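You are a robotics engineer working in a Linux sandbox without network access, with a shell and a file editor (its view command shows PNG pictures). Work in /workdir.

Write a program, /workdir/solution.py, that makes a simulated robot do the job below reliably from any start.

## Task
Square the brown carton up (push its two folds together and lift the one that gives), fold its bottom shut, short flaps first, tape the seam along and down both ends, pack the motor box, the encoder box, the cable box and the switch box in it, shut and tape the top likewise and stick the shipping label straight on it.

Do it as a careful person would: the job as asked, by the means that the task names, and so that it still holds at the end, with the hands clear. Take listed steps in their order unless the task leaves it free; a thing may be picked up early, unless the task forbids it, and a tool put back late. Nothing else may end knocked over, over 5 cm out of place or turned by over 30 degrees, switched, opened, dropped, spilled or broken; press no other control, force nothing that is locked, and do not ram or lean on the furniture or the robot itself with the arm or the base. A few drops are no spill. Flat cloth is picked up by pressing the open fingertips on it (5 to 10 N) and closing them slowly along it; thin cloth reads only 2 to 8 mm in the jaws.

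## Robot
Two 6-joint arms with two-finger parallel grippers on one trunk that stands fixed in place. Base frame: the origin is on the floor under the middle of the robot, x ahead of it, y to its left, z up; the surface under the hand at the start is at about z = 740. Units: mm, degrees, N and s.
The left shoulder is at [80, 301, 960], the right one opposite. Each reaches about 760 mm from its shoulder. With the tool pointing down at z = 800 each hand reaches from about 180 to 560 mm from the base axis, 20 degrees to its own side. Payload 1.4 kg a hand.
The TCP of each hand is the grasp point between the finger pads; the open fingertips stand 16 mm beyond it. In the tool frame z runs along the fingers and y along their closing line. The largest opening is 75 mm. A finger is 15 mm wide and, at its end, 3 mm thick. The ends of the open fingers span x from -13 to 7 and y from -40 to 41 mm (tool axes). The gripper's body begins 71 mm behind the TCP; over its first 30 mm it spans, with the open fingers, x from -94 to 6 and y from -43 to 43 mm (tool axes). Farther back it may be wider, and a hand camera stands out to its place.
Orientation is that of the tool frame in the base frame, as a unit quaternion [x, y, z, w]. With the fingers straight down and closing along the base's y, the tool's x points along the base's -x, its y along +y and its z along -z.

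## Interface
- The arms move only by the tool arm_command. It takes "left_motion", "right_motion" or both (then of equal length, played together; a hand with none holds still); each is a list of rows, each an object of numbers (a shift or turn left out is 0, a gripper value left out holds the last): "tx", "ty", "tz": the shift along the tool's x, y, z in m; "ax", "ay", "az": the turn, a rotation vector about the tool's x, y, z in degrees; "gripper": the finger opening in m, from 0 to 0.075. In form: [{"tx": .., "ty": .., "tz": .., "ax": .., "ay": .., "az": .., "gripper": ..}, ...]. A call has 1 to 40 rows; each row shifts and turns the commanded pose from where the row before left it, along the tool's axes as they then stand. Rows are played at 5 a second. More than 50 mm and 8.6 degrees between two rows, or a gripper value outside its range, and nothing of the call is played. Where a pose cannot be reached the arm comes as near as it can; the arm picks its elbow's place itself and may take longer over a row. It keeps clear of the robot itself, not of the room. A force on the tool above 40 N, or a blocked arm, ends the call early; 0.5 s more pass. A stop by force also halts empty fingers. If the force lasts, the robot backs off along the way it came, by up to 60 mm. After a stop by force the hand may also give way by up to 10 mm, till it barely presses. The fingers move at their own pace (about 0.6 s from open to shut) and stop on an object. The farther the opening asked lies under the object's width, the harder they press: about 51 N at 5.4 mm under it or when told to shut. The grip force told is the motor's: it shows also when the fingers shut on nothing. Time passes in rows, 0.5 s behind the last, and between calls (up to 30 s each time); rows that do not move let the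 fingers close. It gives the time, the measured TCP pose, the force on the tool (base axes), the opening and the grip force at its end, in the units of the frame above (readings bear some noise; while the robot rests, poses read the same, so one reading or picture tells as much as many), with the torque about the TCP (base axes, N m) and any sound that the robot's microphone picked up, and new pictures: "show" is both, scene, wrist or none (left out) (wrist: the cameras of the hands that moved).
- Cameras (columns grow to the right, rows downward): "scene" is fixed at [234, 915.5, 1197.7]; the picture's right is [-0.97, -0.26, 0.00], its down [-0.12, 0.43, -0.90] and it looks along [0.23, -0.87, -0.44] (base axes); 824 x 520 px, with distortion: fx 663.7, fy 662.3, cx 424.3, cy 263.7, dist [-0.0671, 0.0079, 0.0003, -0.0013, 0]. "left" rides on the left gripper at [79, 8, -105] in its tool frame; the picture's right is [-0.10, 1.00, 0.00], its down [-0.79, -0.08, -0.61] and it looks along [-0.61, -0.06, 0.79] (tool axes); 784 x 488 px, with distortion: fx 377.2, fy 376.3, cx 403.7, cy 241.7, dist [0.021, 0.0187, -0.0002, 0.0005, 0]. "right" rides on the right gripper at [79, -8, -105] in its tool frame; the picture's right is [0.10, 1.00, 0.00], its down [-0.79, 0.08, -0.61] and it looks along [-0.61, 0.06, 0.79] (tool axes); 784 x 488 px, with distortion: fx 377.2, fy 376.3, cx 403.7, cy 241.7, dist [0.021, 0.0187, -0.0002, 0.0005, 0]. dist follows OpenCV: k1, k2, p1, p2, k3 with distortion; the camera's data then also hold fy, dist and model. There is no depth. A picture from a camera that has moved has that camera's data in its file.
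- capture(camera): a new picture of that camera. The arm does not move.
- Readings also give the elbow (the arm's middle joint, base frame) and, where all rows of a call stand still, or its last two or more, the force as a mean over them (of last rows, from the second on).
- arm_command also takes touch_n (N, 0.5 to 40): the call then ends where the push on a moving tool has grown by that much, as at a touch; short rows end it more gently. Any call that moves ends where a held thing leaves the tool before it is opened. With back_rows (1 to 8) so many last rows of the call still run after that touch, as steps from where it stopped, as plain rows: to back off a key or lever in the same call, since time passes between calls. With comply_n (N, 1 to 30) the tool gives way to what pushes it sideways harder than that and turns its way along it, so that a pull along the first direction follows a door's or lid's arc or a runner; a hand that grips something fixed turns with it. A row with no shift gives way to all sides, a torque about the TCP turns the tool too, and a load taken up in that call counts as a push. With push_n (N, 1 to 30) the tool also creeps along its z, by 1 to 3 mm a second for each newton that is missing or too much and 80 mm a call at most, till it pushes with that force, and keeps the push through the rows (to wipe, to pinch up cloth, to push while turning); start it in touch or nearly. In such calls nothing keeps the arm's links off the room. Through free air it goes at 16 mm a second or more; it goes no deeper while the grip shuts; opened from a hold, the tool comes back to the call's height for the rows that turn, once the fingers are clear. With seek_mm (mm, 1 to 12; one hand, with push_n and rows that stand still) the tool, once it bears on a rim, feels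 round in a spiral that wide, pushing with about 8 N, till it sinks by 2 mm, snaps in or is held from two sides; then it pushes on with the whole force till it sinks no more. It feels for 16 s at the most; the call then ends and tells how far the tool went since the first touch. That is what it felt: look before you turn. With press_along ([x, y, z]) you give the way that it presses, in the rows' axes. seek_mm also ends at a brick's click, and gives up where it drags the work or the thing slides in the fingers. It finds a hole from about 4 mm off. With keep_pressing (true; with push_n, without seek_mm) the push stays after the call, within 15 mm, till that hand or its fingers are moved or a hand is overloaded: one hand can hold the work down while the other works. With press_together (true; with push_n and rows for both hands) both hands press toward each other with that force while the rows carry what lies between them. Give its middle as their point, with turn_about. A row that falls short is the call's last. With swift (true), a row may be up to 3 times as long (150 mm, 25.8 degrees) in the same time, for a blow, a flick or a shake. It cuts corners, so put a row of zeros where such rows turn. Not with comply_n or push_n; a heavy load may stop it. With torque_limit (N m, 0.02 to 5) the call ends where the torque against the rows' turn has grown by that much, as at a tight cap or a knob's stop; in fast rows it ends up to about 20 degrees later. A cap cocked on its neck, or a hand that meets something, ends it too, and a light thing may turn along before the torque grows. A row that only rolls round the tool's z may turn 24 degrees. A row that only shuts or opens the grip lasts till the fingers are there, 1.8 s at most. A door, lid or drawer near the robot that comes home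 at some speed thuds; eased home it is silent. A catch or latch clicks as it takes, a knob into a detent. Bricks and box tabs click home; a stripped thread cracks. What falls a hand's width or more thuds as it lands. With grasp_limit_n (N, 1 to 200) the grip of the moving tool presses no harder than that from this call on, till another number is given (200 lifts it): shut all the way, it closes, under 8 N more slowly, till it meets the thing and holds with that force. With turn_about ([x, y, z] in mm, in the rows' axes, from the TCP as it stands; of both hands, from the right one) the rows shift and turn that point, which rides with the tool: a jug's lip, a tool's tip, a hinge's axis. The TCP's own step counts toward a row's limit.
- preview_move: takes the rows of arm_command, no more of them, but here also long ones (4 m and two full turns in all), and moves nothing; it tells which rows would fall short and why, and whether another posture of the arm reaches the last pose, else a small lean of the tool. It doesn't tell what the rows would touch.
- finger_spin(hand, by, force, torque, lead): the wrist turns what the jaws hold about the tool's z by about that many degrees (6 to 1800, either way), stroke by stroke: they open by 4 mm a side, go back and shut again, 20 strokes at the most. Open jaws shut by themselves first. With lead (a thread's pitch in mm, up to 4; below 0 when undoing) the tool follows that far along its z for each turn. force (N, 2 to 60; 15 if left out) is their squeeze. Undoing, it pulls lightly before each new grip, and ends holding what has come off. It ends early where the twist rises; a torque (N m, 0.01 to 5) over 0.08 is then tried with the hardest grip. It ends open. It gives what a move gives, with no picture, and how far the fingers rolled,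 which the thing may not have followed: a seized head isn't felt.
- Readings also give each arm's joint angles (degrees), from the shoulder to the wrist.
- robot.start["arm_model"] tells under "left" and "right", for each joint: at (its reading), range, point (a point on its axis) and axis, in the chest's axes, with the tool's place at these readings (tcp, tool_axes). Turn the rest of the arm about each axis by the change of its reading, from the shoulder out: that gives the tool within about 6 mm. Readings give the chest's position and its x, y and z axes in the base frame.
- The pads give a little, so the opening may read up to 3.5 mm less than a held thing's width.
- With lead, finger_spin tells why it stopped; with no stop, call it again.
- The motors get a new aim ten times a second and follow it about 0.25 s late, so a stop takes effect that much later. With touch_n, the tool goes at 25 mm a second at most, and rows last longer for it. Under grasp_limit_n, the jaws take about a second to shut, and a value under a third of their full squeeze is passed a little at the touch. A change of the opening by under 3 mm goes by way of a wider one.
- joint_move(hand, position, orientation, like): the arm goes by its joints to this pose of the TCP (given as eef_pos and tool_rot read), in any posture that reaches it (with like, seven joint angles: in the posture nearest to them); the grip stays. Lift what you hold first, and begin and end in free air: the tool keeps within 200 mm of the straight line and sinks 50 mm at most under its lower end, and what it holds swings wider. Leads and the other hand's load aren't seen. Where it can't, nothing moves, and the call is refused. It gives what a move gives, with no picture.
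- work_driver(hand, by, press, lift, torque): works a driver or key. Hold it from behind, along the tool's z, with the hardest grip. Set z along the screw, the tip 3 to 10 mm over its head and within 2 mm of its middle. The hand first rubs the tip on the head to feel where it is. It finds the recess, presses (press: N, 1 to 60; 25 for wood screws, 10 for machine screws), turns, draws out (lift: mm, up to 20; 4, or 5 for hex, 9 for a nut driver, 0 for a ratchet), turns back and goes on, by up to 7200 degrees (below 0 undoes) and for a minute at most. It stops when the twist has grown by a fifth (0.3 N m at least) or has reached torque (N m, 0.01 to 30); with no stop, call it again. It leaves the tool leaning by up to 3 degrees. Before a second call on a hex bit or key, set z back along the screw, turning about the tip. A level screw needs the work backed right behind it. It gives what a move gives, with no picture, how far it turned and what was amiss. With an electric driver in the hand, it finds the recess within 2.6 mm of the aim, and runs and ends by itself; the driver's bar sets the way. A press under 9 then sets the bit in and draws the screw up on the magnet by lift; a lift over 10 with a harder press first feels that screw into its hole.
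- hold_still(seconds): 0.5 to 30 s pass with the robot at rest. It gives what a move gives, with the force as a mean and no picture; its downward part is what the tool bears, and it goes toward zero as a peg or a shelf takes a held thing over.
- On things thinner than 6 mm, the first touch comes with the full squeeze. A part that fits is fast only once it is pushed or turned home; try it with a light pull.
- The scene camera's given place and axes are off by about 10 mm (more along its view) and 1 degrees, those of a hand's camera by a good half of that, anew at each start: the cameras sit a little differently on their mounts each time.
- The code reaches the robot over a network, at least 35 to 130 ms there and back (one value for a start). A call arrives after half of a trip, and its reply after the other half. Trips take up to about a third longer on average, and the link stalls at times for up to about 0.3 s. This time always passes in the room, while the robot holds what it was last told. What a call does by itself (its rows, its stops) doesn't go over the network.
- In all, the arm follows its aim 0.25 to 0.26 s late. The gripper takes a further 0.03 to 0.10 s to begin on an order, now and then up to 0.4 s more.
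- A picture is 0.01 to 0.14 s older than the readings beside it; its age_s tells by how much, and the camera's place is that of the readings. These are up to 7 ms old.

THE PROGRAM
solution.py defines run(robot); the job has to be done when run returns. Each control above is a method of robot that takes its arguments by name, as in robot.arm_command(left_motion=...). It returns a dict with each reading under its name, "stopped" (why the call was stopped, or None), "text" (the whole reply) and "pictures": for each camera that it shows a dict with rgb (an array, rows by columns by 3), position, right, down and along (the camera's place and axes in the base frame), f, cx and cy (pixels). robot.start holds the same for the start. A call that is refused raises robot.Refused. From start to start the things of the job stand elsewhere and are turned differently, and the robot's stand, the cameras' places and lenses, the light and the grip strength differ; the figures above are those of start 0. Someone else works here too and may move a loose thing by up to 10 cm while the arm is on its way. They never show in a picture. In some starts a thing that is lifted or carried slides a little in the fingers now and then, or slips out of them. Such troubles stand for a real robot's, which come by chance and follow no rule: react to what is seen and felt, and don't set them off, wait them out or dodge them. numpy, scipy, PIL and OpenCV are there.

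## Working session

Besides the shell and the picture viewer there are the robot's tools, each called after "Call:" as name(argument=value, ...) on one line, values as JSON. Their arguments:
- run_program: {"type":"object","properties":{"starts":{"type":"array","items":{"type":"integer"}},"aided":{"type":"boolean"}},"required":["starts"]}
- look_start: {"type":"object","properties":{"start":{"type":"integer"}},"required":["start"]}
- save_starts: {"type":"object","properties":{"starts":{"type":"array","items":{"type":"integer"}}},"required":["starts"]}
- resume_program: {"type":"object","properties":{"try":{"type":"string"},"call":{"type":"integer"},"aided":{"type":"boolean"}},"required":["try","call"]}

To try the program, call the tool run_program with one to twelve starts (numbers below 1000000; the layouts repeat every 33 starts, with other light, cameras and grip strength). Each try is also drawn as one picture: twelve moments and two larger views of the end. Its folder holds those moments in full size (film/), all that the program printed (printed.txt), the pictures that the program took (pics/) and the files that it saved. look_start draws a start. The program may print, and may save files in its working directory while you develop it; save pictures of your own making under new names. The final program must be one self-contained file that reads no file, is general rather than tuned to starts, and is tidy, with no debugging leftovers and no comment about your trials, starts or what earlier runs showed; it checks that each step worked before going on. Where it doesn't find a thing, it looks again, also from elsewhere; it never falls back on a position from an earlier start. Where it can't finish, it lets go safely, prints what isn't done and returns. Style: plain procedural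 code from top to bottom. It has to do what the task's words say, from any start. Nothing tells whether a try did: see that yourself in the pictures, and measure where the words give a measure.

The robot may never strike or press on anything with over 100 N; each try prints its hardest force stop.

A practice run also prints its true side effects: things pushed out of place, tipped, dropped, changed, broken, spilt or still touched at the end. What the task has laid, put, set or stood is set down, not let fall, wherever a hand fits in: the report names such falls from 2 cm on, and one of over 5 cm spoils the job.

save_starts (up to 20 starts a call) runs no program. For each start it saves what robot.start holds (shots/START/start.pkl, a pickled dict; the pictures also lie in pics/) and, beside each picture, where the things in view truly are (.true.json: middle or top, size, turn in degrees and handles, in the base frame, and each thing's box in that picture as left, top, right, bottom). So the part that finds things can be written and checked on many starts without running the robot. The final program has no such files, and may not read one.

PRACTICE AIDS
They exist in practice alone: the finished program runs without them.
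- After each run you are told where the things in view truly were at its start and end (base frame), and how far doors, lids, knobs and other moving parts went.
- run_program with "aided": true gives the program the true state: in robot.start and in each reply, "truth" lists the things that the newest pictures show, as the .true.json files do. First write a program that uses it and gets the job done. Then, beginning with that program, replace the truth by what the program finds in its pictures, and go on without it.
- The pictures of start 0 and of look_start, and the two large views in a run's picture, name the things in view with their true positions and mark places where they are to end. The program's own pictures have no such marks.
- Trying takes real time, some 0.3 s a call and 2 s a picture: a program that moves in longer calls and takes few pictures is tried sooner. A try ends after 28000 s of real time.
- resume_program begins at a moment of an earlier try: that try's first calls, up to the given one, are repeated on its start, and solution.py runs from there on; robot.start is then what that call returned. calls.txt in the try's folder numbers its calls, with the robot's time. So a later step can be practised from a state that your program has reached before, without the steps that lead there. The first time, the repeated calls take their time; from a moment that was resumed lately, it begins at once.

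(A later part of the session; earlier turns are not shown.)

```bash
cd /workdir; for s in 49 43 57 60 39 45; do echo "== $s"; awk '/^STEP 3/,/^STEP 5/' runs/102_start$s/log.txt | grep -E "quarter_turn|slide|apart|CARTON|TRUE|TROUBLE|STEP" | head -12 | cut -c1-215; grep -E "CARTON a tube" -A1 runs/102_start$s/log.txt | head -2 | cut -c1-130; done
```

```text
== 49
STEP 3 turning its bottom up | call 87 t=138.0 rt=276 cpu=20
#90 t=146.7 quarter_turn L[348.8 230.1 890.9] e[-1.9 -2.1  0.7] F[-0.6  1.3  1.4] w0.0 R[ 346.9 -154.9  893.4] e[2.2 1.9 3.3] F[-0.5 -0.3  1.9] w0.0 
#91 t=147.7 quarter_turn L[350.7 205.  833.7] e[ 0.4 -0.2  3.6] F[0.  0.8 2.4] w0.0 R[ 345.3 -127.8  834.7] e[0.2 2.  4.5] F[-0.8 -2.2  3.2] w0.0 
#92 t=149.1 quarter_turn L[348.9 179.4 836.7] e[11.3 12.5 -0. ] F[0.2 9.7 1.2] w0.0 R[ 347.3 -101.7  839.9] e[ 11.1 -11.1   0.3] F[-0.4 -9.6 -3.2] w0.0 
   NOTE apart 249.94 248
#93 t=154.8 quarter_turn L[400.1 160.9 938.1] e[-0.6 15.  -6.8] F[-0.1  9.  -0.1] w0.0 R[ 400.7 -118.8  938. ] e[  0.9 -13.8  -7.9] F[-3.7 -6.6 -0.1] w0.0 
#94 t=156.0 quarter_turn L[398.9 152.7 930.8] e[-1.8  6.8  0.9] F[-1.4  1.9  2. ] w0.0 R[ 400.5 -109.1  928.7] e[ 0.6 -4.2 -2.2] F[ 0.1 -1.9 -0.6] w0.0 
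   NOTE apart 230.81 248
#95 t=158.6 quarter_turn L[398.4 248.8 992.3] e[-1.3 -0.8 -0.6] F[ 0.9 -0.7 -1.3] w0.0 R[ 401.2 -208.2  994. ] e[1.5 1.4 1. ] F[ 1.6  0.7 -0.1] w0.0 
   TROUBLE Failed('the carton is not open at the bottom') ['turn_over:1999', 'carton:1044', 'find_carton:1038']
   TRUE c[330.0, 40.0, 876.0] yaw-77.0 tilt90 babo=0 frbo=1 frto=0 lebo=2 leto=0 lewa=60 ribo=0 rito=0
   TROUBLE Failed('the carton is not open at the bottom or a tube') ['turn_over:1994', 'carton:1044', 'find_carton:1038']
   CARTON a tube [394.4  37. ] -90.9 err u 0.4 v 0.6 yaw 1.1
   TRUE c[394.0, 43.0, 742.0] yaw-92.0 tilt0 babo=0 bato=0 lebo=0 leto=0 lewa=86 ribo=-0 rito=0
== 43
STEP 3 turning its bottom up | call 85 t=135.6 rt=265 cpu=19
#88 t=145.1 quarter_turn L[359.  225.4 893. ] e[ 1.4 -0.6  2.9] F[-0.9  1.7  1.1] w0.0 R[ 349.2 -161.9  891.2] e[1.6 1.  1.1] F[ 0.5 -0.5 -0.1] w0.0 
#89 t=146.2 quarter_turn L[358.5 199.7 834.8] e[1.5 0.7 4.7] F[0.2 2.8 2.1] w0.0 R[ 349.3 -136.5  832.2] e[ 1.  -0.6  2.1] F[ 0.2 -0.6  2.9] w0.0 
#90 t=147.6 quarter_turn L[355.1 171.8 838.7] e[11.3 11.9  2.2] F[0.  7.4 0.6] w0.0 R[ 348.  -106.4  837.1] e[ 8.3 -9.8 -2.3] F[-1.5 -9.2 -2. ] w0.0 
   NOTE apart 247.2 248
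#91 t=153.3 quarter_turn L[401.6 149.9 945.6] e[1.1 4.6 0.6] F[-1.2  1.   0.8] w0.0 R[ 397.3 -104.7  946.5] e[-2.2  0.3  0.4] F[ 0.1 -0.9  1.1] w0.0 
#92 t=154.5 quarter_turn L[402.7 148.8 936.8] e[2.2 3.5 6.9] F[-4.4  1.2  2.4] w0.0 R[ 399.9 -104.   937.2] e[0.3 1.  6.1] F[ 0.4 -1.8  0.7] w0.0 
   NOTE apart 221.71 248
   TROUBLE Failed('the hands have no hold of the carton') ['turn_over:1997', 'quarter_turn:1277', 'require_held:1124', 'require:27']
   TRUE c[332.0, 45.0, 876.0] yaw-76.0 tilt90 babo=0 bato=1 frbo=1 frto=0 lebo=2 leto=0 lewa=57 ribo=2 rito=-0
   TROUBLE Failed('the carton is not a tube or open at the bottom') ['turn_over:1994', 'carton:1044', 'find_carton:1038']
   TRUE c[331.0, 43.0, 876.0] yaw-77.0 tilt90 babo=0 bato=1 frbo=1 frto=0 lebo=2 leto=0 lewa=60 ribo=2 rito=-0
   CARTON a tube [399.3  30.3] -91.5 err u 5.2 v -2.1 yaw 1.5
   TRUE c[402.0, 41.0, 742.0] yaw-93.0 tilt0 babo=0 bato=0 lebo=0 leto=0 lewa=86 ribo=-0 rito=-0
== 57
STEP 3 turning its bottom up | call 89 t=144.2 rt=291 cpu=20
#92 t=152.4 quarter_turn L[343.2 230.  893.8] e[-0.6 -0.8  3.7] F[0.4 0.1 1.7] w0.0 R[ 341.7 -158.9  892.7] e[ 1.7 -0.7  2.6] F[-1.1  0.6 -0.2] w0.0 
#93 t=153.7 quarter_turn L[344.  204.5 836.4] e[0.4 0.7 6.2] F[-0.5 -0.6 -0.5] w0.0 R[ 341.3 -131.5  833.2] e[ 1.  -0.3  3. ] F[0.1 0.2 0.4] w0.0 
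#94 t=155.1 quarter_turn L[339.1 173.7 840.7] e[7.7 7.8 3.9] F[-0.1  8.8  1.1] w0.0 R[ 337.1 -102.3  837.6] e[ 5.9 -9.5 -1.6] F[-1.2 -9.   2.7] w0.0 
   NOTE apart 244.85 248
#95 t=160.7 quarter_turn L[400.4 156.4 945.9] e[-0.4 10.4  1. ] F[-2.3  5.9  0.2] w0.0 R[ 400.  -118.4  935.9] e[ -0.1 -13.   -9.7] F[-1.2 -5.6 -1.8] w0.0 
#96 t=161.9 quarter_turn L[401.9 157.  934.6] e[ 1.1 11.   4.8] F[0.4 7.3 1.1] w0.0 R[ 401.9 -117.4  927.4] e[  1.7 -11.9  -3.2] F[-4.1 -5.7  2.2] w0.0 
   NOTE apart 243.36 248
#97 t=164.5 quarter_turn L[398.6 249.2 995.3] e[-1.1 -0.3  2.3] F[-0.4  0.5  0.4] w0.0 R[ 400.1 -209.5  992.6] e[ 0.4  0.  -0.5] F[ 3.3 -1.7  0. ] w0.0 
   CARTON open at the bottom [386.6  11. ] -83.8 err u 10.3 v 2.5 yaw 2.2
   TRUE c[298.0, 37.0, 876.0] yaw-86.0 tilt90 babo=0 frbo=0 lebo=2 leto=-0 lewa=75 ribo=0 rito=0
STEP 4 folding the short bottom flaps | call 98 t=173.2 rt=335 cpu=21
   CARTON a tube [388.6  35.8] -90.6 err u -0.0 v -0.4 yaw -0.6
   TRUE c[389.0, 41.0, 742.0] yaw-90.0 tilt0 babo=0 bato=-0 lebo=0 leto=-0 lewa=86 ribo=-0 rito=0
== 60
STEP 3 turning its bottom up | call 146 t=224.1 rt=402 cpu=27
#149 t=232.9 quarter_turn L[362.4 230.9 893.1] e[ 1.8 -1.9  3. ] F[ 1.3  2.9 -0.9] w0.0 R[ 353.2 -156.2  891. ] e[-0.1 -0.   0.9] F[ 0.7  1.  -2.9] w0.0 
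#150 t=233.9 quarter_turn L[362.4 205.9 835. ] e[2.3 0.1 4.9] F[-0.9  1.6  1.7] w0.0 R[ 353.1 -128.9  831.1] e[-0.7  0.3  1. ] F[-0.1 -1.4  3.3] w0.0 
#151 t=235.2 quarter_turn L[359.7 177.2 838. ] e[12.7 11.6  1.7] F[-0.5  8.6  1.8] w0.0 R[ 353.9 -101.6  834.7] e[  9.4 -12.5  -4.8] F[-0.5 -9.5  0.7] w0.0 
   NOTE apart 247.84 248
#152 t=240.9 quarter_turn L[402.1 144.6 951.6] e[2.  0.2 6.3] F[-4.  -0.1  0.3] w0.0 R[ 396.5 -103.3  948.2] e[-2.8  1.2  2. ] F[-2.3  0.7  0.8] w0.0 
#153 t=242.0 quarter_turn L[402.9 145.8 937.2] e[2.8 1.5 7. ] F[-3.2 -1.7  1.5] w0.0 R[ 398.1 -103.7  934.2] e[-1.3  0.8  3. ] F[-0.1  0.2  0.8] w0.0 
   NOTE apart 218.4 248
   TROUBLE Failed('the hands have no hold of the carton') ['turn_over:1997', 'quarter_turn:1277', 'require_held:1124', 'require:27']
   TRUE c[339.0, 5.0, 876.0] yaw-56.0 tilt90 babo=0 frbo=1 lebo=2 leto=0 lewa=64 ribo=1 rito=0
   CARTON open at the bottom [364.4  -2.9] -89.5 err u -16.7 v -61.4 yaw -33.5
   TRUE c[339.0, 5.0, 876.0] yaw-56.0 tilt90 babo=0 frbo=1 frto=0 lebo=2 leto=0 lewa=64 ribo=1 rito=0
   CARTON a tube [403.6  37.4] -91.1 err u 0.6 v -2.3 yaw -0.1
   TRUE c[406.0, 43.0, 742.0] yaw-91.0 tilt0 babo=0 bato=0 lebo=0 leto=0 lewa=87 ribo=0 rito=0
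== 39
STEP 3 turning its bottom up | call 96 t=156.2 rt=286 cpu=20
#99 t=164.5 quarter_turn L[386.6 202.5 893. ] e[ 0.5 -0.9  3.1] F[0.2 0.  0.6] w0.0 R[ 396.3 -185.1  891.9] e[1.2 0.5 2. ] F[-1.2 -0.1  1.1] w0.0 
#100 t=165.7 quarter_turn L[385.9 174.9 835.2] e[-0.9 -1.5  5.3] F[-0.7  1.1  3.2] w0.0 R[ 394.  -159.2  833.7] e[-0.4 -0.6  3.8] F[ 1.2 -2.   1.8] w0.0 
#101 t=167.2 quarter_turn L[384.7 148.4 838.9] e[ 8.7 12.   2.7] F[0.1 9.6 0.8] w0.0 R[ 392.2 -131.3  837.4] e[ 10.7 -13.6   0.9] F[-1.1 -8.6  0.1] w0.0 
   NOTE apart 248.59 248
#102 t=172.9 quarter_turn L[435.9 157.8 943.7] e[ 1.8 14.1 -2.3] F[-4.5  7.2 -0.9] w0.0 R[ 434.1 -120.6  938.2] e[  1.1 -17.5  -8.7] F[-3.2 -7.5 -0.9] w0.0 
#103 t=174.2 quarter_turn L[437.3 159.  931.9] e[ 3.3 15.4  1. ] F[1.2 9.6 0.3] w0.0 R[ 437.9 -120.   934.7] e[  4.9 -17.    2.8] F[-2.5 -9.1  3.9] w0.0 
   NOTE apart 247.96 248
#104 t=176.8 quarter_turn L[435.  249.1 994.3] e[ 0.6 -0.4  1.4] F[3.9 4.1 0.1] w0.0 R[ 436.9 -207.6  993.5] e[2.5 1.9 0.6] F[ 3.4 -1.5 -0.3] w0.0 
   CARTON open at the bottom [425.5  14.8] -86.3 err u 6.6 v 1.6 yaw 0.7
   TRUE c[337.0, 30.0, 876.0] yaw-87.0 tilt90 babo=0 frbo=0 lebo=1 leto=0 lewa=81 ribo=2 rito=0
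STEP 4 folding the short bottom flaps | call 105 t=185.7 rt=329 cpu=21
   CARTON a tube [437.4  10. ] -88.7 err u 6.5 v -1.0 yaw -0.7
   TRUE c[438.0, 21.0, 742.0] yaw-88.0 tilt0 babo=0 bato=0 lebo=0 leto=0 lewa=87 ribo=0 rito=0
== 45
STEP 3 turning its bottom up | call 100 t=151.0 rt=295 cpu=21
#103 t=160.1 quarter_turn L[334.6 241.3 888.5] e[-0.4 -0.7 -1.7] F[ 0.8 -0.3 -1.8] w0.0 R[ 334.9 -146.3  892. ] e[1.1 0.8 1.8] F[-1.5  1.3  2.6] w0.0 
#104 t=161.2 quarter_turn L[334.  215.5 832.9] e[-1.   0.6  2.7] F[-0.3  0.9  1.1] w0.0 R[ 335.4 -119.5  833. ] e[1.6 0.6 2.8] F[ 0.2 -1.2  2. ] w0.0 
#105 t=162.6 quarter_turn L[334.4 189.1 838.4] e[11.5 14.1  1.4] F[ 0.2 12.  -0.6] w0.0 R[332.7 -92.8 833.7] e[  7.5 -11.4  -6.6] F[ -1.1 -13.1   1.1] w0.0 
   NOTE apart 250.87 248
   TROUBLE Failed('the left hand cannot reach [400. 143. 945.]') ['turn_over:1997', 'quarter_turn:1273', 'move:284', 'play:2188', 'play:250', 'check_reach:220']
   TRUE c[394.0, 60.0, 742.0] yaw-91.0 tilt0 babo=0 bato=0 frbo=0 frto=0 lebo=5 leto=0 lewa=81 ribo=0 rito=-0
   CARTON a tube [385.3  49.3] -90.3 err u -1.1 v -4.5 yaw 0.7
   TRUE c[390.0, 61.0, 742.0] yaw-91.0 tilt0 babo=0 bato=0 frbo=0 lebo=2 leto=0 lewa=81 ribo=1 rito=-0
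#117 t=188.3 quarter_turn L[340.1 243.6 890.1] e[ 0.4 -0.4 -0. ] F[-0.4 -2.   0.5] w0.0 R[ 339.  -145.1  889.3] e[ 1.2 -0.1 -0.9] F[0.6 0.4 1.7] w0.0 
#118 t=189.4 quarter_turn L[339.9 217.3 831.9] e[0.5 0.2 1.7] F[-0.9  0.   2.4] w0.0 R[ 337.2 -118.5  830.8] e[-0.6 -0.6  0.6] F[-0.1 -1.5  3.2] w0.0 
#119 t=190.8 quarter_turn L[341.2 190.3 834.9] e[13.9 13.5 -2.1] F[ 0.  11.5  0.2] w0.0 R[334.8 -91.7 831.1] e[  5.6 -12.6  -9.4] F[ -1.3 -10.5   4.9] w0.0 
   CARTON a tube [381.   47.3] -90.2 err u 2.6 v -3.9 yaw 0.8
   TRUE c[385.0, 55.0, 742.0] yaw-91.0 tilt0 babo=0 bato=0 lebo=0 leto=0 lewa=86 ribo=-0 rito=-0
```

```bash
cd /workdir && wc -l src/*.py
```

```text
   241 src/boxes.py
   293 src/carton.py
   134 src/dev.py
   271 src/find.py
   204 src/job.py
    81 src/label.py
   451 src/motion.py
   170 src/tape.py
   380 src/vision.py
  2225 total
```

```bash
cd /workdir && cat src/carton.py
```

```text
# ---------------------------------------------------------------- squaring and moving the carton

LONG, WIDE = 240.0, 170.0  # from fold to fold
SQUARE_YAW, TAPING_YAW = -90.0, -35.0
FINGER_EDGE = vec(7, 0, 14)


def axes_of(yaw):
    """Level directions along the carton's length (to the robot's right) and across it (away from the robot)."""
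    return heading(yaw), heading(yaw + 90)


def apart(local=FINGERTIP):
    return np.linalg.norm(tip("right", local) - tip("left", local))


def require_held(span, local=FINGERTIP, tolerance=20):
    """Check that the fingertips stand as far apart as the carton between them is long."""
    dev_note('apart', apart(local), span)
    require(abs(apart(local) - span) < tolerance, "the hands have no hold of the carton")


def reaching(side, spot, R, axis, local=FINGERTIP):
    """The pose at a spot, leant about an axis as far as the arm's reach calls for."""
    poses = [at(spot, turn(axis, lean) @ R, local) for lean in range(0, 41, 2)]
    return max(poses, key=lambda pose: min(margin(side, *pose), 14))


def right_fold(fold, yaw, angle):
    return fold + (LONG + WIDE * np.cos(np.radians(angle))) * heading(yaw) + WIDE * np.sin(np.radians(angle)) * Z


def squeeze_poses(fold, yaw, angle, push, straddle=False, gap=0.0, lift=0.0):
    """Both hands on the carton's two folds, with the short walls raised to an angle; fold is the left one.

    The flat carton gives only if the left fingertip pushes low on its fold and the right finger overhangs the other."""
    u, frame, rise = heading(yaw), turn(Z, yaw + 90), np.clip((angle - 15) / 45, 0, 1)
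    corner = right_fold(fold, yaw, angle)
    along = unit(corner - fold)
    spot = fold - (3 + 2 * rise + gap) * u + (7 * rise - 5 + lift) * Z
    left = pressing("left", reaching("left", spot, frame @ turn(X, -24 - 12 * rise) @ DOWN, u), push * along - min(push, 4 - 3 * rise) * Z)
    if straddle:
        outer = vec(0, -37.5, 14)
        spot = corner + (6 - 10 * np.clip((90 - angle) / 20, 0, 1)) * u - 15 * Z
        return {"left": left, "right": pressing("right", at(spot, frame @ turn(X, 20) @ leaning(0, 25), outer), -push * along, outer)}
    spot = corner + (6 + gap) * u + (lift - 9 - 6 * rise) * Z
    return {"left": left, "right": pressing("right", reaching("right", spot, frame @ turn(X, 19 * rise - 4) @ DOWN, u), -push * along)}


def left_fold(middle, yaw, angle=0):
    return middle - (LONG + WIDE * np.cos(np.radians(angle))) / 2 * heading(yaw) + 4 * Z


def fingertips_on(side, point, roll=0):
    """The closed fingertips on a level face, tilted as the distance calls for; tilted by over 45 degrees they would slip."""
    out = point - SHOULDER[side]
    R = leaning(bearing(out), np.interp(np.hypot(*out[:2]), (420, 630), (10, 40)), roll)
    return at(point, R, (5 * np.cos(np.radians(roll)), 0, 15))


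def drag_flat(middle, yaw, goal):
    """Drag the flat carton over the table under the fingertips of both hands."""
    def spot(side, t):
        return middle + t * (goal - middle) - SIGN[side] * 130 * heading(yaw + t * (SQUARE_YAW - yaw)) + 9 * Z

    def hands(t, lift=0.0, push=0.0, pull=0.0):
        return {side: pressing(side, fingertips_on(side, spot(side, t) + lift * Z), pull * unit(spot(side, 1) - spot(side, 0)) - push * Z)
                for side in SIDES}

    swing(grips={"left": 0, "right": 0}, **hands(0, 50))
    move(speed=60, **both([hands(0, -3), hands(0, 0, 6)]))
    move(speed=80, **both([hands(t, 0, 6, 2.7) for t in np.linspace(0.1, 1, 6)]))
    move(speed=120, **both([hands(1), hands(1, 50)]))


def rising(fold, yaw, angles, most, torque):
    """Waypoints that raise the short walls through these angles, pushing so as to put this torque (N m) on the folds."""
    return both([squeeze_poses(fold, yaw, angle, min(most, 10 * torque / np.sin(np.radians(angle)))) for angle in angles])


def take_folds(middle, yaw, angle):
    """Set the closed fingertips on the two folds of the carton as it lies; returns the left fold."""
    fold, gap, low = left_fold(middle, yaw, angle), 9 + angle / 3, max(angle - 6, 1.4)
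    swing(grips={"left": 0, "right": 0}, **squeeze_poses(fold, yaw, low, 0, gap=gap, lift=110))
    if angle == 0:
        require_still_there(SIDES, FLAT_CARTON, "card", middle, yaw, "carton")
    move(**squeeze_poses(fold, yaw, low, 0, gap=gap, lift=14))
    move(speed=30, **squeeze_poses(fold, yaw, low, 0, gap=gap, lift=-5))
    move(speed=50, **squeeze_poses(fold, yaw, low, 6))
    require_held(np.linalg.norm(right_fold(fold, yaw, angle) - fold) + 6, tolerance=20 + angle / 2)
    return fold


def crack_open(fold, yaw):
    """Push the two folds together and lift the right one; push harder for as long as the carton stays flat."""
    for push, torque in ((21, 0.68), (25, 0.85)):
        move(speed=70, **both([squeeze_poses(fold, yaw, 8, now) for now in (6, push, push, push)]))
        move(speed=40, **rising(fold, yaw, (11, 14, 17, 20, 23, 26), push, torque))
        dev('26')
        move(speed=80, **rising(fold, yaw, (30, 35, 40, 45), push, 0.6))
        dev_note('cracked', push, apart())
        if apart() < 400:
            return
        move(speed=80, **rising(fold, yaw, (35, 25, 15, 8), 7, torque))
    move(speed=50, **both([squeeze_poses(fold, yaw, 1.4, 4), squeeze_poses(fold, yaw, 1.4, 0, gap=9)]))
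    raise Failed("the carton does not give")


def raise_walls(fold, yaw, first):
    """Raise the short walls from an angle on, and bend them past square so that they stay."""
    u, frame, inner = heading(yaw), turn(Z, yaw + 90), vec(0, 39, 14)

    def astride(angle, push=0.0):
        return squeeze_poses(fold, yaw, angle, push, straddle=True)

    def on_top(angle, down, along=0.0):
        spot = right_fold(fold, yaw, angle) - 68 * u + 3 * Z
        R = frame @ turn(X, np.interp(angle, (94, 125), (20, 3))) @ leaning(0, 25)
        return pressing("right", at(spot, R, inner), -down * Z - along * u, inner)

    move(speed=80, **rising(fold, yaw, range(first + 5, 91, 5), 17, 0.45))
    dev('arc')
    require_held(292, tolerance=30)
    wait(2)
    move(speed=150, **both([squeeze_poses(fold, yaw, angle, push) for angle, push in ((70, 1.5), (50, 0.5), (35, 0), (20, 0))]))
    dev('back')
    seat = astride(30)["right"]
    move(right=[shifted(aim("right"), 15 * u + 60 * Z), shifted(seat, 15 * u + 80 * Z)])
    grip(2, right=75)
    move(speed=100, right=shifted(seat, 10 * u))
    dev('seat')
    move(speed=120, **both([astride(angle, 3) for angle in (35, 45, 55, 65, 75, 85, 94)]))
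    dev('94')
    move(speed=60, right=on_top(94, 7, 2))
    move(left=[shifted(aim("left"), 50 * Z - 30 * u), REST["left"]])
    dev('top')
    move(speed=100, right=[on_top(100, 7, 1.5), on_top(110, 6.5, 0.5), on_top(120, 5), on_top(128, 5), on_top(135, 5)])
    dev('135')
    wait(3)
    move(speed=100, right=[on_top(125, 2), on_top(112, 1), on_top(100, 0), shifted(on_top(90, 0), 50 * Z)])


def wall_hold(side, point, yaw, pitch, gap=0.0, push=0.0):
    """Closed fingertips on a short wall; the fingers stand 34 degrees off its normal and are pitched about it."""
    u, v = axes_of(yaw)
    n, a, b = SIGN[side] * u, np.radians(34), np.radians(pitch)
    R = tool(np.cos(a) * n + np.sin(a) * (np.cos(b) * v - np.sin(b) * Z), n)
    return pressing(side, at(point - (LONG / 2 + 4 + gap) * n, R, FINGER_EDGE), push * (n + 0.12 * Z), FINGER_EDGE)


def quarter_turn(middle, yaw, below, ahead, grasp, beyond):
    """Take the carton by its short walls and roll it away from the robot by 90 degrees, onto the station.

    below and ahead tell how far it reaches from its walls' middle, grasp where it is held (ahead, up): level with
    its centre of mass and behind it, so that it ends hanging the right way even if it swivels between the fingertips.
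    One that swivels too far comes down on its far edge: it is put down beyond the station and drawn back."""
    def hold(t, lift=0.0, gap=0.0, push=0.0, ease=0.0, out=0.0):
        a, heading_now = np.radians(90 * t), yaw + (SQUARE_YAW - yaw) * t
        point = middle + (state["square"] + out * X - middle) * t + (below * np.cos(a) + ahead * np.sin(a) + lift) * Z
        point = point + turn(heading(heading_now), -90 * t) @ (grasp[0] * heading(heading_now + 90) + grasp[1] * Z)
        pitch = np.interp(middle[0], (360, 435), (40, 26)) + 87 * t - ease
        return {side: wall_hold(side, point, heading_now, pitch, gap, push) for side in SIDES}

    swing(grips={"left": 0, "right": 0}, **hold(0, 60, 55))
    move(**hold(0, 0, 28))
    move(speed=60, **hold(0, push=8))
    dev('held')
    require_held(248, FINGER_EDGE)
    move(speed=120, spin=30, **both([hold(t, 12, push=8, out=beyond) for t in np.linspace(0, 1, 13)]))
    dev('turned')
    move(speed=40, **both([hold(1, 2, push=8, out=beyond / 2), hold(1, -3, push=8)]))
    dev('down')
    require_held(248, FINGER_EDGE)
    move(speed=80, **both([hold(1, 0, 25), hold(1, 25, 55, ease=15), hold(1, 70, 90, ease=40)]))


def slide(middle, yaw, goal, goal_yaw, height, drag=0.7, squeeze=6):
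    """Slide the standing carton to another place and heading between two closed fingertips."""
    def hold(t, gap=0.0, push=0.0):
        u, v = axes_of(yaw + (goal_yaw - yaw) * t)
        poses = {}
        for side, spread, pitch, roll in (("left", 55, 95, 90), ("right", 62, 42, -60)):
            n, a, b = SIGN[side] * u, np.radians(spread), np.radians(pitch)
            R = tool(np.cos(a) * n + np.sin(a) * (np.cos(b) * v - np.sin(b) * Z), n) @ turn(Z, roll)
            spot = middle + (goal - middle) * t + (height - TABLE) * Z - (LONG / 2 + 6 + gap) * n
            poses[side] = pressing(side, at(spot, R), push * n - (t > 0) * (push > 0) * drag * SIGN[side] * np.sign(goal_yaw - yaw) * v)
        return poses

    swing(grips={"left": 0, "right": 0}, **hold(0, 28))
    move(speed=50, **both([hold(0, -4), hold(0, push=2), hold(0, push=squeeze)]))
    require_held(252)
    move(speed=90, spin=25, **both([hold(t, push=squeeze) for t in np.linspace(0, 1, 9)[1:]]))
    dev('slid')
    dev_note('slid', apart())
    move(speed=80, **hold(1, 26))


# ---------------------------------------------------------------- flaps

def on_flap(hinge, inward, angle, radius, gap):
    """A point off the outer face of a flap that is bent in by an angle, and that face's normal."""
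    a = np.radians(angle)
    normal = np.sin(a) * Z - np.cos(a) * inward
    return hinge + radius * (np.sin(a) * inward + np.cos(a) * Z) + gap * normal, normal


def bending(angle):
    """The share of its full resistance that a flap puts up at an angle."""
    return min(1.0, (angle + 2) / 17)


def fold_short_flaps(middle, yaw, top, packed):
    """Bend the short flaps far in and hold them, so that they spring back to about level; boxes stop the right one early."""
    u, _ = axes_of(yaw)

    def hands(angle, push=0.0, radius=58, gap=8):
        poses = {}
        for side in SIDES:
            n, own = SIGN[side] * u, min(angle, 107) if packed and side == "right" else angle
            tilt = np.radians(np.interp(own, (90, 150), (30, 16)))
            spot, normal = on_flap(middle + (top - 6.5 - TABLE) * Z - LONG / 2 * n, n, own, radius, gap)
            poses[side] = pressing(side, at(spot, tool(np.sin(tilt) * n - np.cos(tilt) * Z, -n), (-3, 0, 13)),
                                   -push * normal - 5 * (own < angle and push > 0) * Z)
        return poses

    swing(grips={"left": 0, "right": 0}, **hands(0, radius=85, gap=65))
    move(**hands(0, gap=22))
    move(speed=100, **both([hands(angle, 4.3 * bending(angle)) for angle in (0, *np.linspace(15, 154, 10))]))
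    dev('short')
    wait(5)
    move(speed=120, **both([hands(angle) for angle in (134, 112, 90, 70)] + [hands(45, radius=75, gap=35)]))
    move(**{side: shifted(aim(side), vec(0, 90 * SIGN[side], 30)) for side in SIDES})


def far_flap_pose(middle, yaw, top, angle, push=0.0, along=-45, radius=66, gap=3, width=44):
    """The left hand astride the far flap: the pad of its outer finger bends it, the other lands on the near flap."""
    u, v = axes_of(yaw)
    spot, normal = on_flap(middle + (top - 2.5 - TABLE) * Z + along * u + 86.5 * v, -v, angle, radius, gap)
    return pressing("left", at(spot - width / 2 * v, leaning(yaw, 40)), -push * normal)


def fold_long_flaps(middle, yaw, top, packed):
    """Shut the near flap, then the far one; the left hand stays to hold both.

    While the near one is pushed, the left hand braces the empty carton at its far flap. On the packed carton it
    presses the right short flap, which would stand in the way, down on the boxes."""
    u, v = axes_of(yaw)

    def near(angle, push=0.0, radius=62, gap=5, pull=0.0, tilt=50 if packed else 40):
        spot, normal = on_flap(middle + (top - 2.5 - TABLE) * Z + 12 * u - 86.5 * v, v, angle, radius, gap)
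        return pressing("right", at(spot, leaning(yaw + 101, tilt, 40)), pull * v - push * normal)

    def near_held(push=17.0, pull=0.0):
        return near(90, push, gap=2, pull=pull, tilt=39)

    def far(angle, push=0.0, **how):
        return far_flap_pose(middle, yaw, top, angle, push, **how)

    def brace(push=0.0, radius=45, gap=3):
        return far(0, push, along=10, radius=radius, gap=gap, width=60)

    def hold_down(angle, push=0.0, gap=5):
        spot, _ = on_flap(middle + (top - 6.5 - TABLE) * Z + LONG / 2 * u + 36 * v, -u, angle, 62, gap)
        return pressing("left", at(spot, leaning(yaw, 29), (-3, 0, 13)), -push * Z)

    angles = (0, 8, 16, 24, 32, 40, 50, 60, 70, 80, 90)
    pushes = [near(a, 7.5 * bending(a)) for a in angles[:-2]] + [near(80, 9, gap=3), near(90, 11, gap=2)]
    if packed:
        swing(grips={"left": 0, "right": 0}, left=shifted(hold_down(60), 85 * Z), right=near(0, radius=100, gap=50))
        move(speed=130, left=hold_down(60, gap=20), right=near(0, gap=20))
        move(speed=70, left=[hold_down(70, 2), hold_down(90, 4), hold_down(106, 17)])
        move(speed=60, right=pushes)
        move(speed=130, left=[hold_down(95), shifted(hold_down(90), 110 * Z)])
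        move(left=far(0, radius=125, gap=14), grips={"left": 44})
        move(speed=110, left=far(0, radius=61, gap=12), right=near_held())
    else:
        swing(grips={"left": 60, "right": 0}, left=brace(radius=135, gap=22), right=near(0, radius=100, gap=50))
        move(left=brace(gap=22), right=near(0, gap=20))
        move(speed=60, left=[brace(max(7 * bending(a) * np.cos(np.radians(a + 12)), 0.7)) for a in angles], right=pushes)
        move(speed=110, left=[far(0, along=10, gap=10), far(0, gap=10)], right=near_held(), grips={"left": 44})
    dev('near90')
    angles = (0, 8, 16, 26, 38, 50, 65, 80)
    move(speed=70, left=[far(a, 8.5 * bending(a)) for a in angles],
         right=[near_held(pull=7 * bending(a) * np.cos(np.radians(a))) for a in angles])
    dev('far80')
    move(speed=60, left=far(90, 18, gap=2))
    dev_note('held flaps', tip("left")[2] - top, tip("right")[2] - top)
    state["jammed"] = max(tip(side)[2] for side in SIDES) > top + 16
    require(not state["jammed"], "the long flaps did not go down")
    off = near_held(0)
    move(speed=150, right=[off, shifted(off, 40 * Z - 20 * v), shifted(off, 70 * Z - 150 * v)])
```

```bash
cd /workdir && cat src/job.py
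```

```text
# ---------------------------------------------------------------- the job

TRIES = 4


def station(xs, y, yaw, along, half_width):
    """The first of these places at which the carton, reaching so far along itself, keeps clear of the instruction board."""
    rim = block(np.linspace(*along, 15), np.linspace(-half_width, half_width, 9), (20,))
    x = next((x for x in xs if gaps_to([state["room"]["board", 0]], placed(rim, (x, y, yaw))[None], 0).min() > 12), xs[-1])
    return vec(x, y, TABLE)


def plan_room():
    """Choose where the carton is to lie and stand, and note which part of the table it and the hands need."""
    middle, yaw = state["planned_for"] = state["carton"]
    square = station(np.arange(np.clip(middle[0] - 45, 400, 435), 355, -5), 20, SQUARE_YAW, (-150, 260), 136)
    state.update(square=square, flat=square - 55 * Y)
    for end, x in (("bottom", 405), ("top", 430)):
        state[end] = station(np.arange(x, x - 35, -5), -10, TAPING_YAW, (-124, 124), 89)
    state["needed"] = [(vec(600, -200, 0), 0, 500, 375, 900), (square + vec(25, 135, 0), 0, 65, 140, 900),
                       (state["flat"], SQUARE_YAW, 216, 146, 900), (state["flat"] + 15 * X, SQUARE_YAW, 262, 45, 900)]
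    state["needed"] += [(middle + t * (state["flat"] - middle), yaw + t * (SQUARE_YAW - yaw), 205 + 8 * t, 134 + 8 * t, 900)
                        for t in np.linspace(0, 1, 6)]


def make_gun_ready():
    for _ in range(3):
        find_gun(state["room"]["roll"][0])
        dev_gun()
        if gun_is_ready(*state["gun"]):
            return
        shift_gun(*gun_parking())
    raise Failed("the tape gun does not stay where it is put")


def put_gun_back():
    goal, goal_yaw = state["gun_at_first"]
    for _ in range(3):
        find_gun(state["room"]["roll"][0])
        dev_gun()
        if np.linalg.norm(state["gun"][0] - goal) < 20 and abs(state["gun"][1] - goal_yaw) < 10:
            return
        shift_gun(goal, goal_yaw)
    raise Failed("the tape gun does not stay where it is put")


def make_room():
    """Move the tape gun and the boxes out of the way of the carton."""
    plan_room()
    find_lost_boxes()
    rest("left")
    make_gun_ready()
    rest("right")
    for _ in range(12):
        names = [name for name in BOX_SIZE if in_the_way(name, *state["room"][name][:2])]
        if not names:
            return
        move_a_box(names)
    raise Failed("the boxes are still in the way")


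def bring_flat():
    """Drag the flat carton to where both hands can push hard on its folds."""
    for off, turned in ((18, 5), (25, 7), (35, 9)):
        middle, yaw = carton(*OPENINGS)
        if OPENINGS[state["stage"]] > 10 or np.linalg.norm(middle - state["flat"]) < off and abs(yaw - SQUARE_YAW) < turned:
            return
        if np.linalg.norm(middle - state["planned_for"][0]) > 40:
            make_room()
        drag_flat(middle, yaw, state["flat"])
        note_carton(state["stage"], state["flat"], SQUARE_YAW)
        state["planned_for"] = state["carton"]
    raise Failed("the flat carton does not follow the fingers")


def square_up():
    bring_flat()
    (middle, yaw), angle = state["carton"], OPENINGS[state["stage"]]
    if state["stage"] == "a tube":
        return
    fold = take_folds(middle, yaw, angle)
    if angle < 10:
        crack_open(fold, yaw)
    raise_walls(fold, yaw, angle if angle > 10 else 45)
    note_carton("a tube", vec(*fold[:2], TABLE) + LONG / 2 * heading(yaw), yaw)
    carton(*OPENINGS)
    require(state["stage"] == "a tube", "the carton did not stay square")


def bring_to(station_name, slack=1.0):
    """Slide the carton to a station, held a little under its top."""
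    goal, goal_yaw = state[station_name], SQUARE_YAW if station_name == "square" else TAPING_YAW
    off, turned = slack * (vec(25, 6) if station_name == "square" else vec(14, 3.5))
    height = (UPRIGHT_TOP if state["stage"].endswith("top") else INVERTED_TOP) - 38
    for _ in range(4):
        middle, yaw = carton()
        if np.linalg.norm(middle - goal) < off and abs(yaw - goal_yaw) < turned:
            return
        slide(middle, yaw, goal, goal_yaw, height, *((1.5, 9) if state["packed"] else (0.7, 6)))
        note_carton(state["stage"], goal, goal_yaw)
    raise Failed("the carton does not go where it is pushed")


def turn_over(before, after, below, ahead, grasp, beyond=0):
    carton(before, after)
    if state["stage"] == before:
        bring_to("square", slack=1.45)
        quarter_turn(*state["carton"], below, ahead, grasp, beyond)
        note_carton(after, state["square"], SQUARE_YAW)
        carton()


def fold_short(end, top):
    bring_to("square")
    fold_short_flaps(*carton(), top, end == "top")
    note_carton(f"half shut at the {end}", *state["carton"])
    require(not flaps_stand(find_carton(state["stage"]), end, "open", "half shut"), "a short flap sprang back up")


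def shut_and_tape(end, top):
    half_shut, shut = f"half shut at the {end}", f"shut at the {end}"
    carton(half_shut, shut)
    if state["jammed"]:
        fold_short(end, top)
    make_gun_ready()
    bring_to(end)
    fold_long_flaps(*carton(), top, end == "top")
    note_carton(shut, *state["carton"])
    find_carton(shut, sides=["right"])
    take_gun()
    bare = lay_tape(*state["carton"], top)
    rest("left")
    lay_gun_down()
    require(not bare, "no tape went on " + " and ".join(bare))
    require(not flaps_stand(find_carton(shut), end, "half shut", "shut"), "the tape does not hold the flaps")


def pack(name):
    bring_to("square")
    rest("right")
    find_lost_boxes()
    for _ in range(8):
        if name in state["packed"]:
            return
        taking = best_grasp(name, *state["room"][name][:2], PACKING_GRASPS)
        if taking is None:
            move_a_box([name])
        elif pick_box(name, *taking):
            lower_into_carton(name, taking[1])
            note_carton(state["stage"], *state["carton"])
    raise Failed(f"the {name} cannot be taken up")


JOB = [("finding the things", survey), ("making room", make_room), ("squaring the carton", square_up),
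       ("turning its bottom up", turn_over, "a tube", "open at the bottom", 89, 136, (-45, 0)),
       ("folding the short bottom flaps", fold_short, "bottom", INVERTED_TOP),
       ("shutting and taping the bottom", shut_and_tape, "bottom", INVERTED_TOP),
       ("sliding the carton back", bring_to, "square"),
       ("turning it on its side", turn_over, "shut at the bottom", "lying on its side", 136, 89, (-55, -13), 44),
       ("turning it upright", turn_over, "lying on its side", "open at the top", 89, 54, (-46, 0)),
       *((f"packing the {name}", pack, name) for name in BOX_SIZE),
       ("folding the short top flaps", fold_short, "top", UPRIGHT_TOP),
       ("shutting and taping the top", shut_and_tape, "top", UPRIGHT_TOP),
       ("putting the tape gun back", put_gun_back), ("sliding the carton back", bring_to, "square"),
       ("taking the label", take_label), ("laying it on the carton", lay_label), ("pressing it down", press_label),
       ("clearing the hands", rest)]


def let_go():
    """Take the hands out of the way and put down what they hold."""
    state["seen"] = False
    if state["box"] and not holds_box():
        state["box"], state["carried"]["left"], state["lost_at"] = None, [], vec(*tip("left")[:2], TABLE)
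    if state["gun_held"] and not holds_gun():
        state["gun_held"], state["carried"]["right"], state["load"]["right"] = False, [], None
        note_gun(*state["gun"])
    get_clear()
    with suppress(Failed):
        if state["gun_held"]:
            lay_gun_down()
        if state["box"]:
            set_box_down(*state["box"])


def persist(step, *arguments):
    for _ in range(TRIES):
        try:
            step(*arguments)
            return True
        except Exception as trouble:
            print(f"Trouble: {trouble}.")
            let_go()
    return False


def run(robot):
    begin(robot)
    for k, (_, *step) in enumerate(JOB):
        if not persist(*step):
            print("Not done: " + "; ".join(name for name, *_ in JOB[k:]) + ".")
            return
    print("The carton is packed, taped and labelled.")
```

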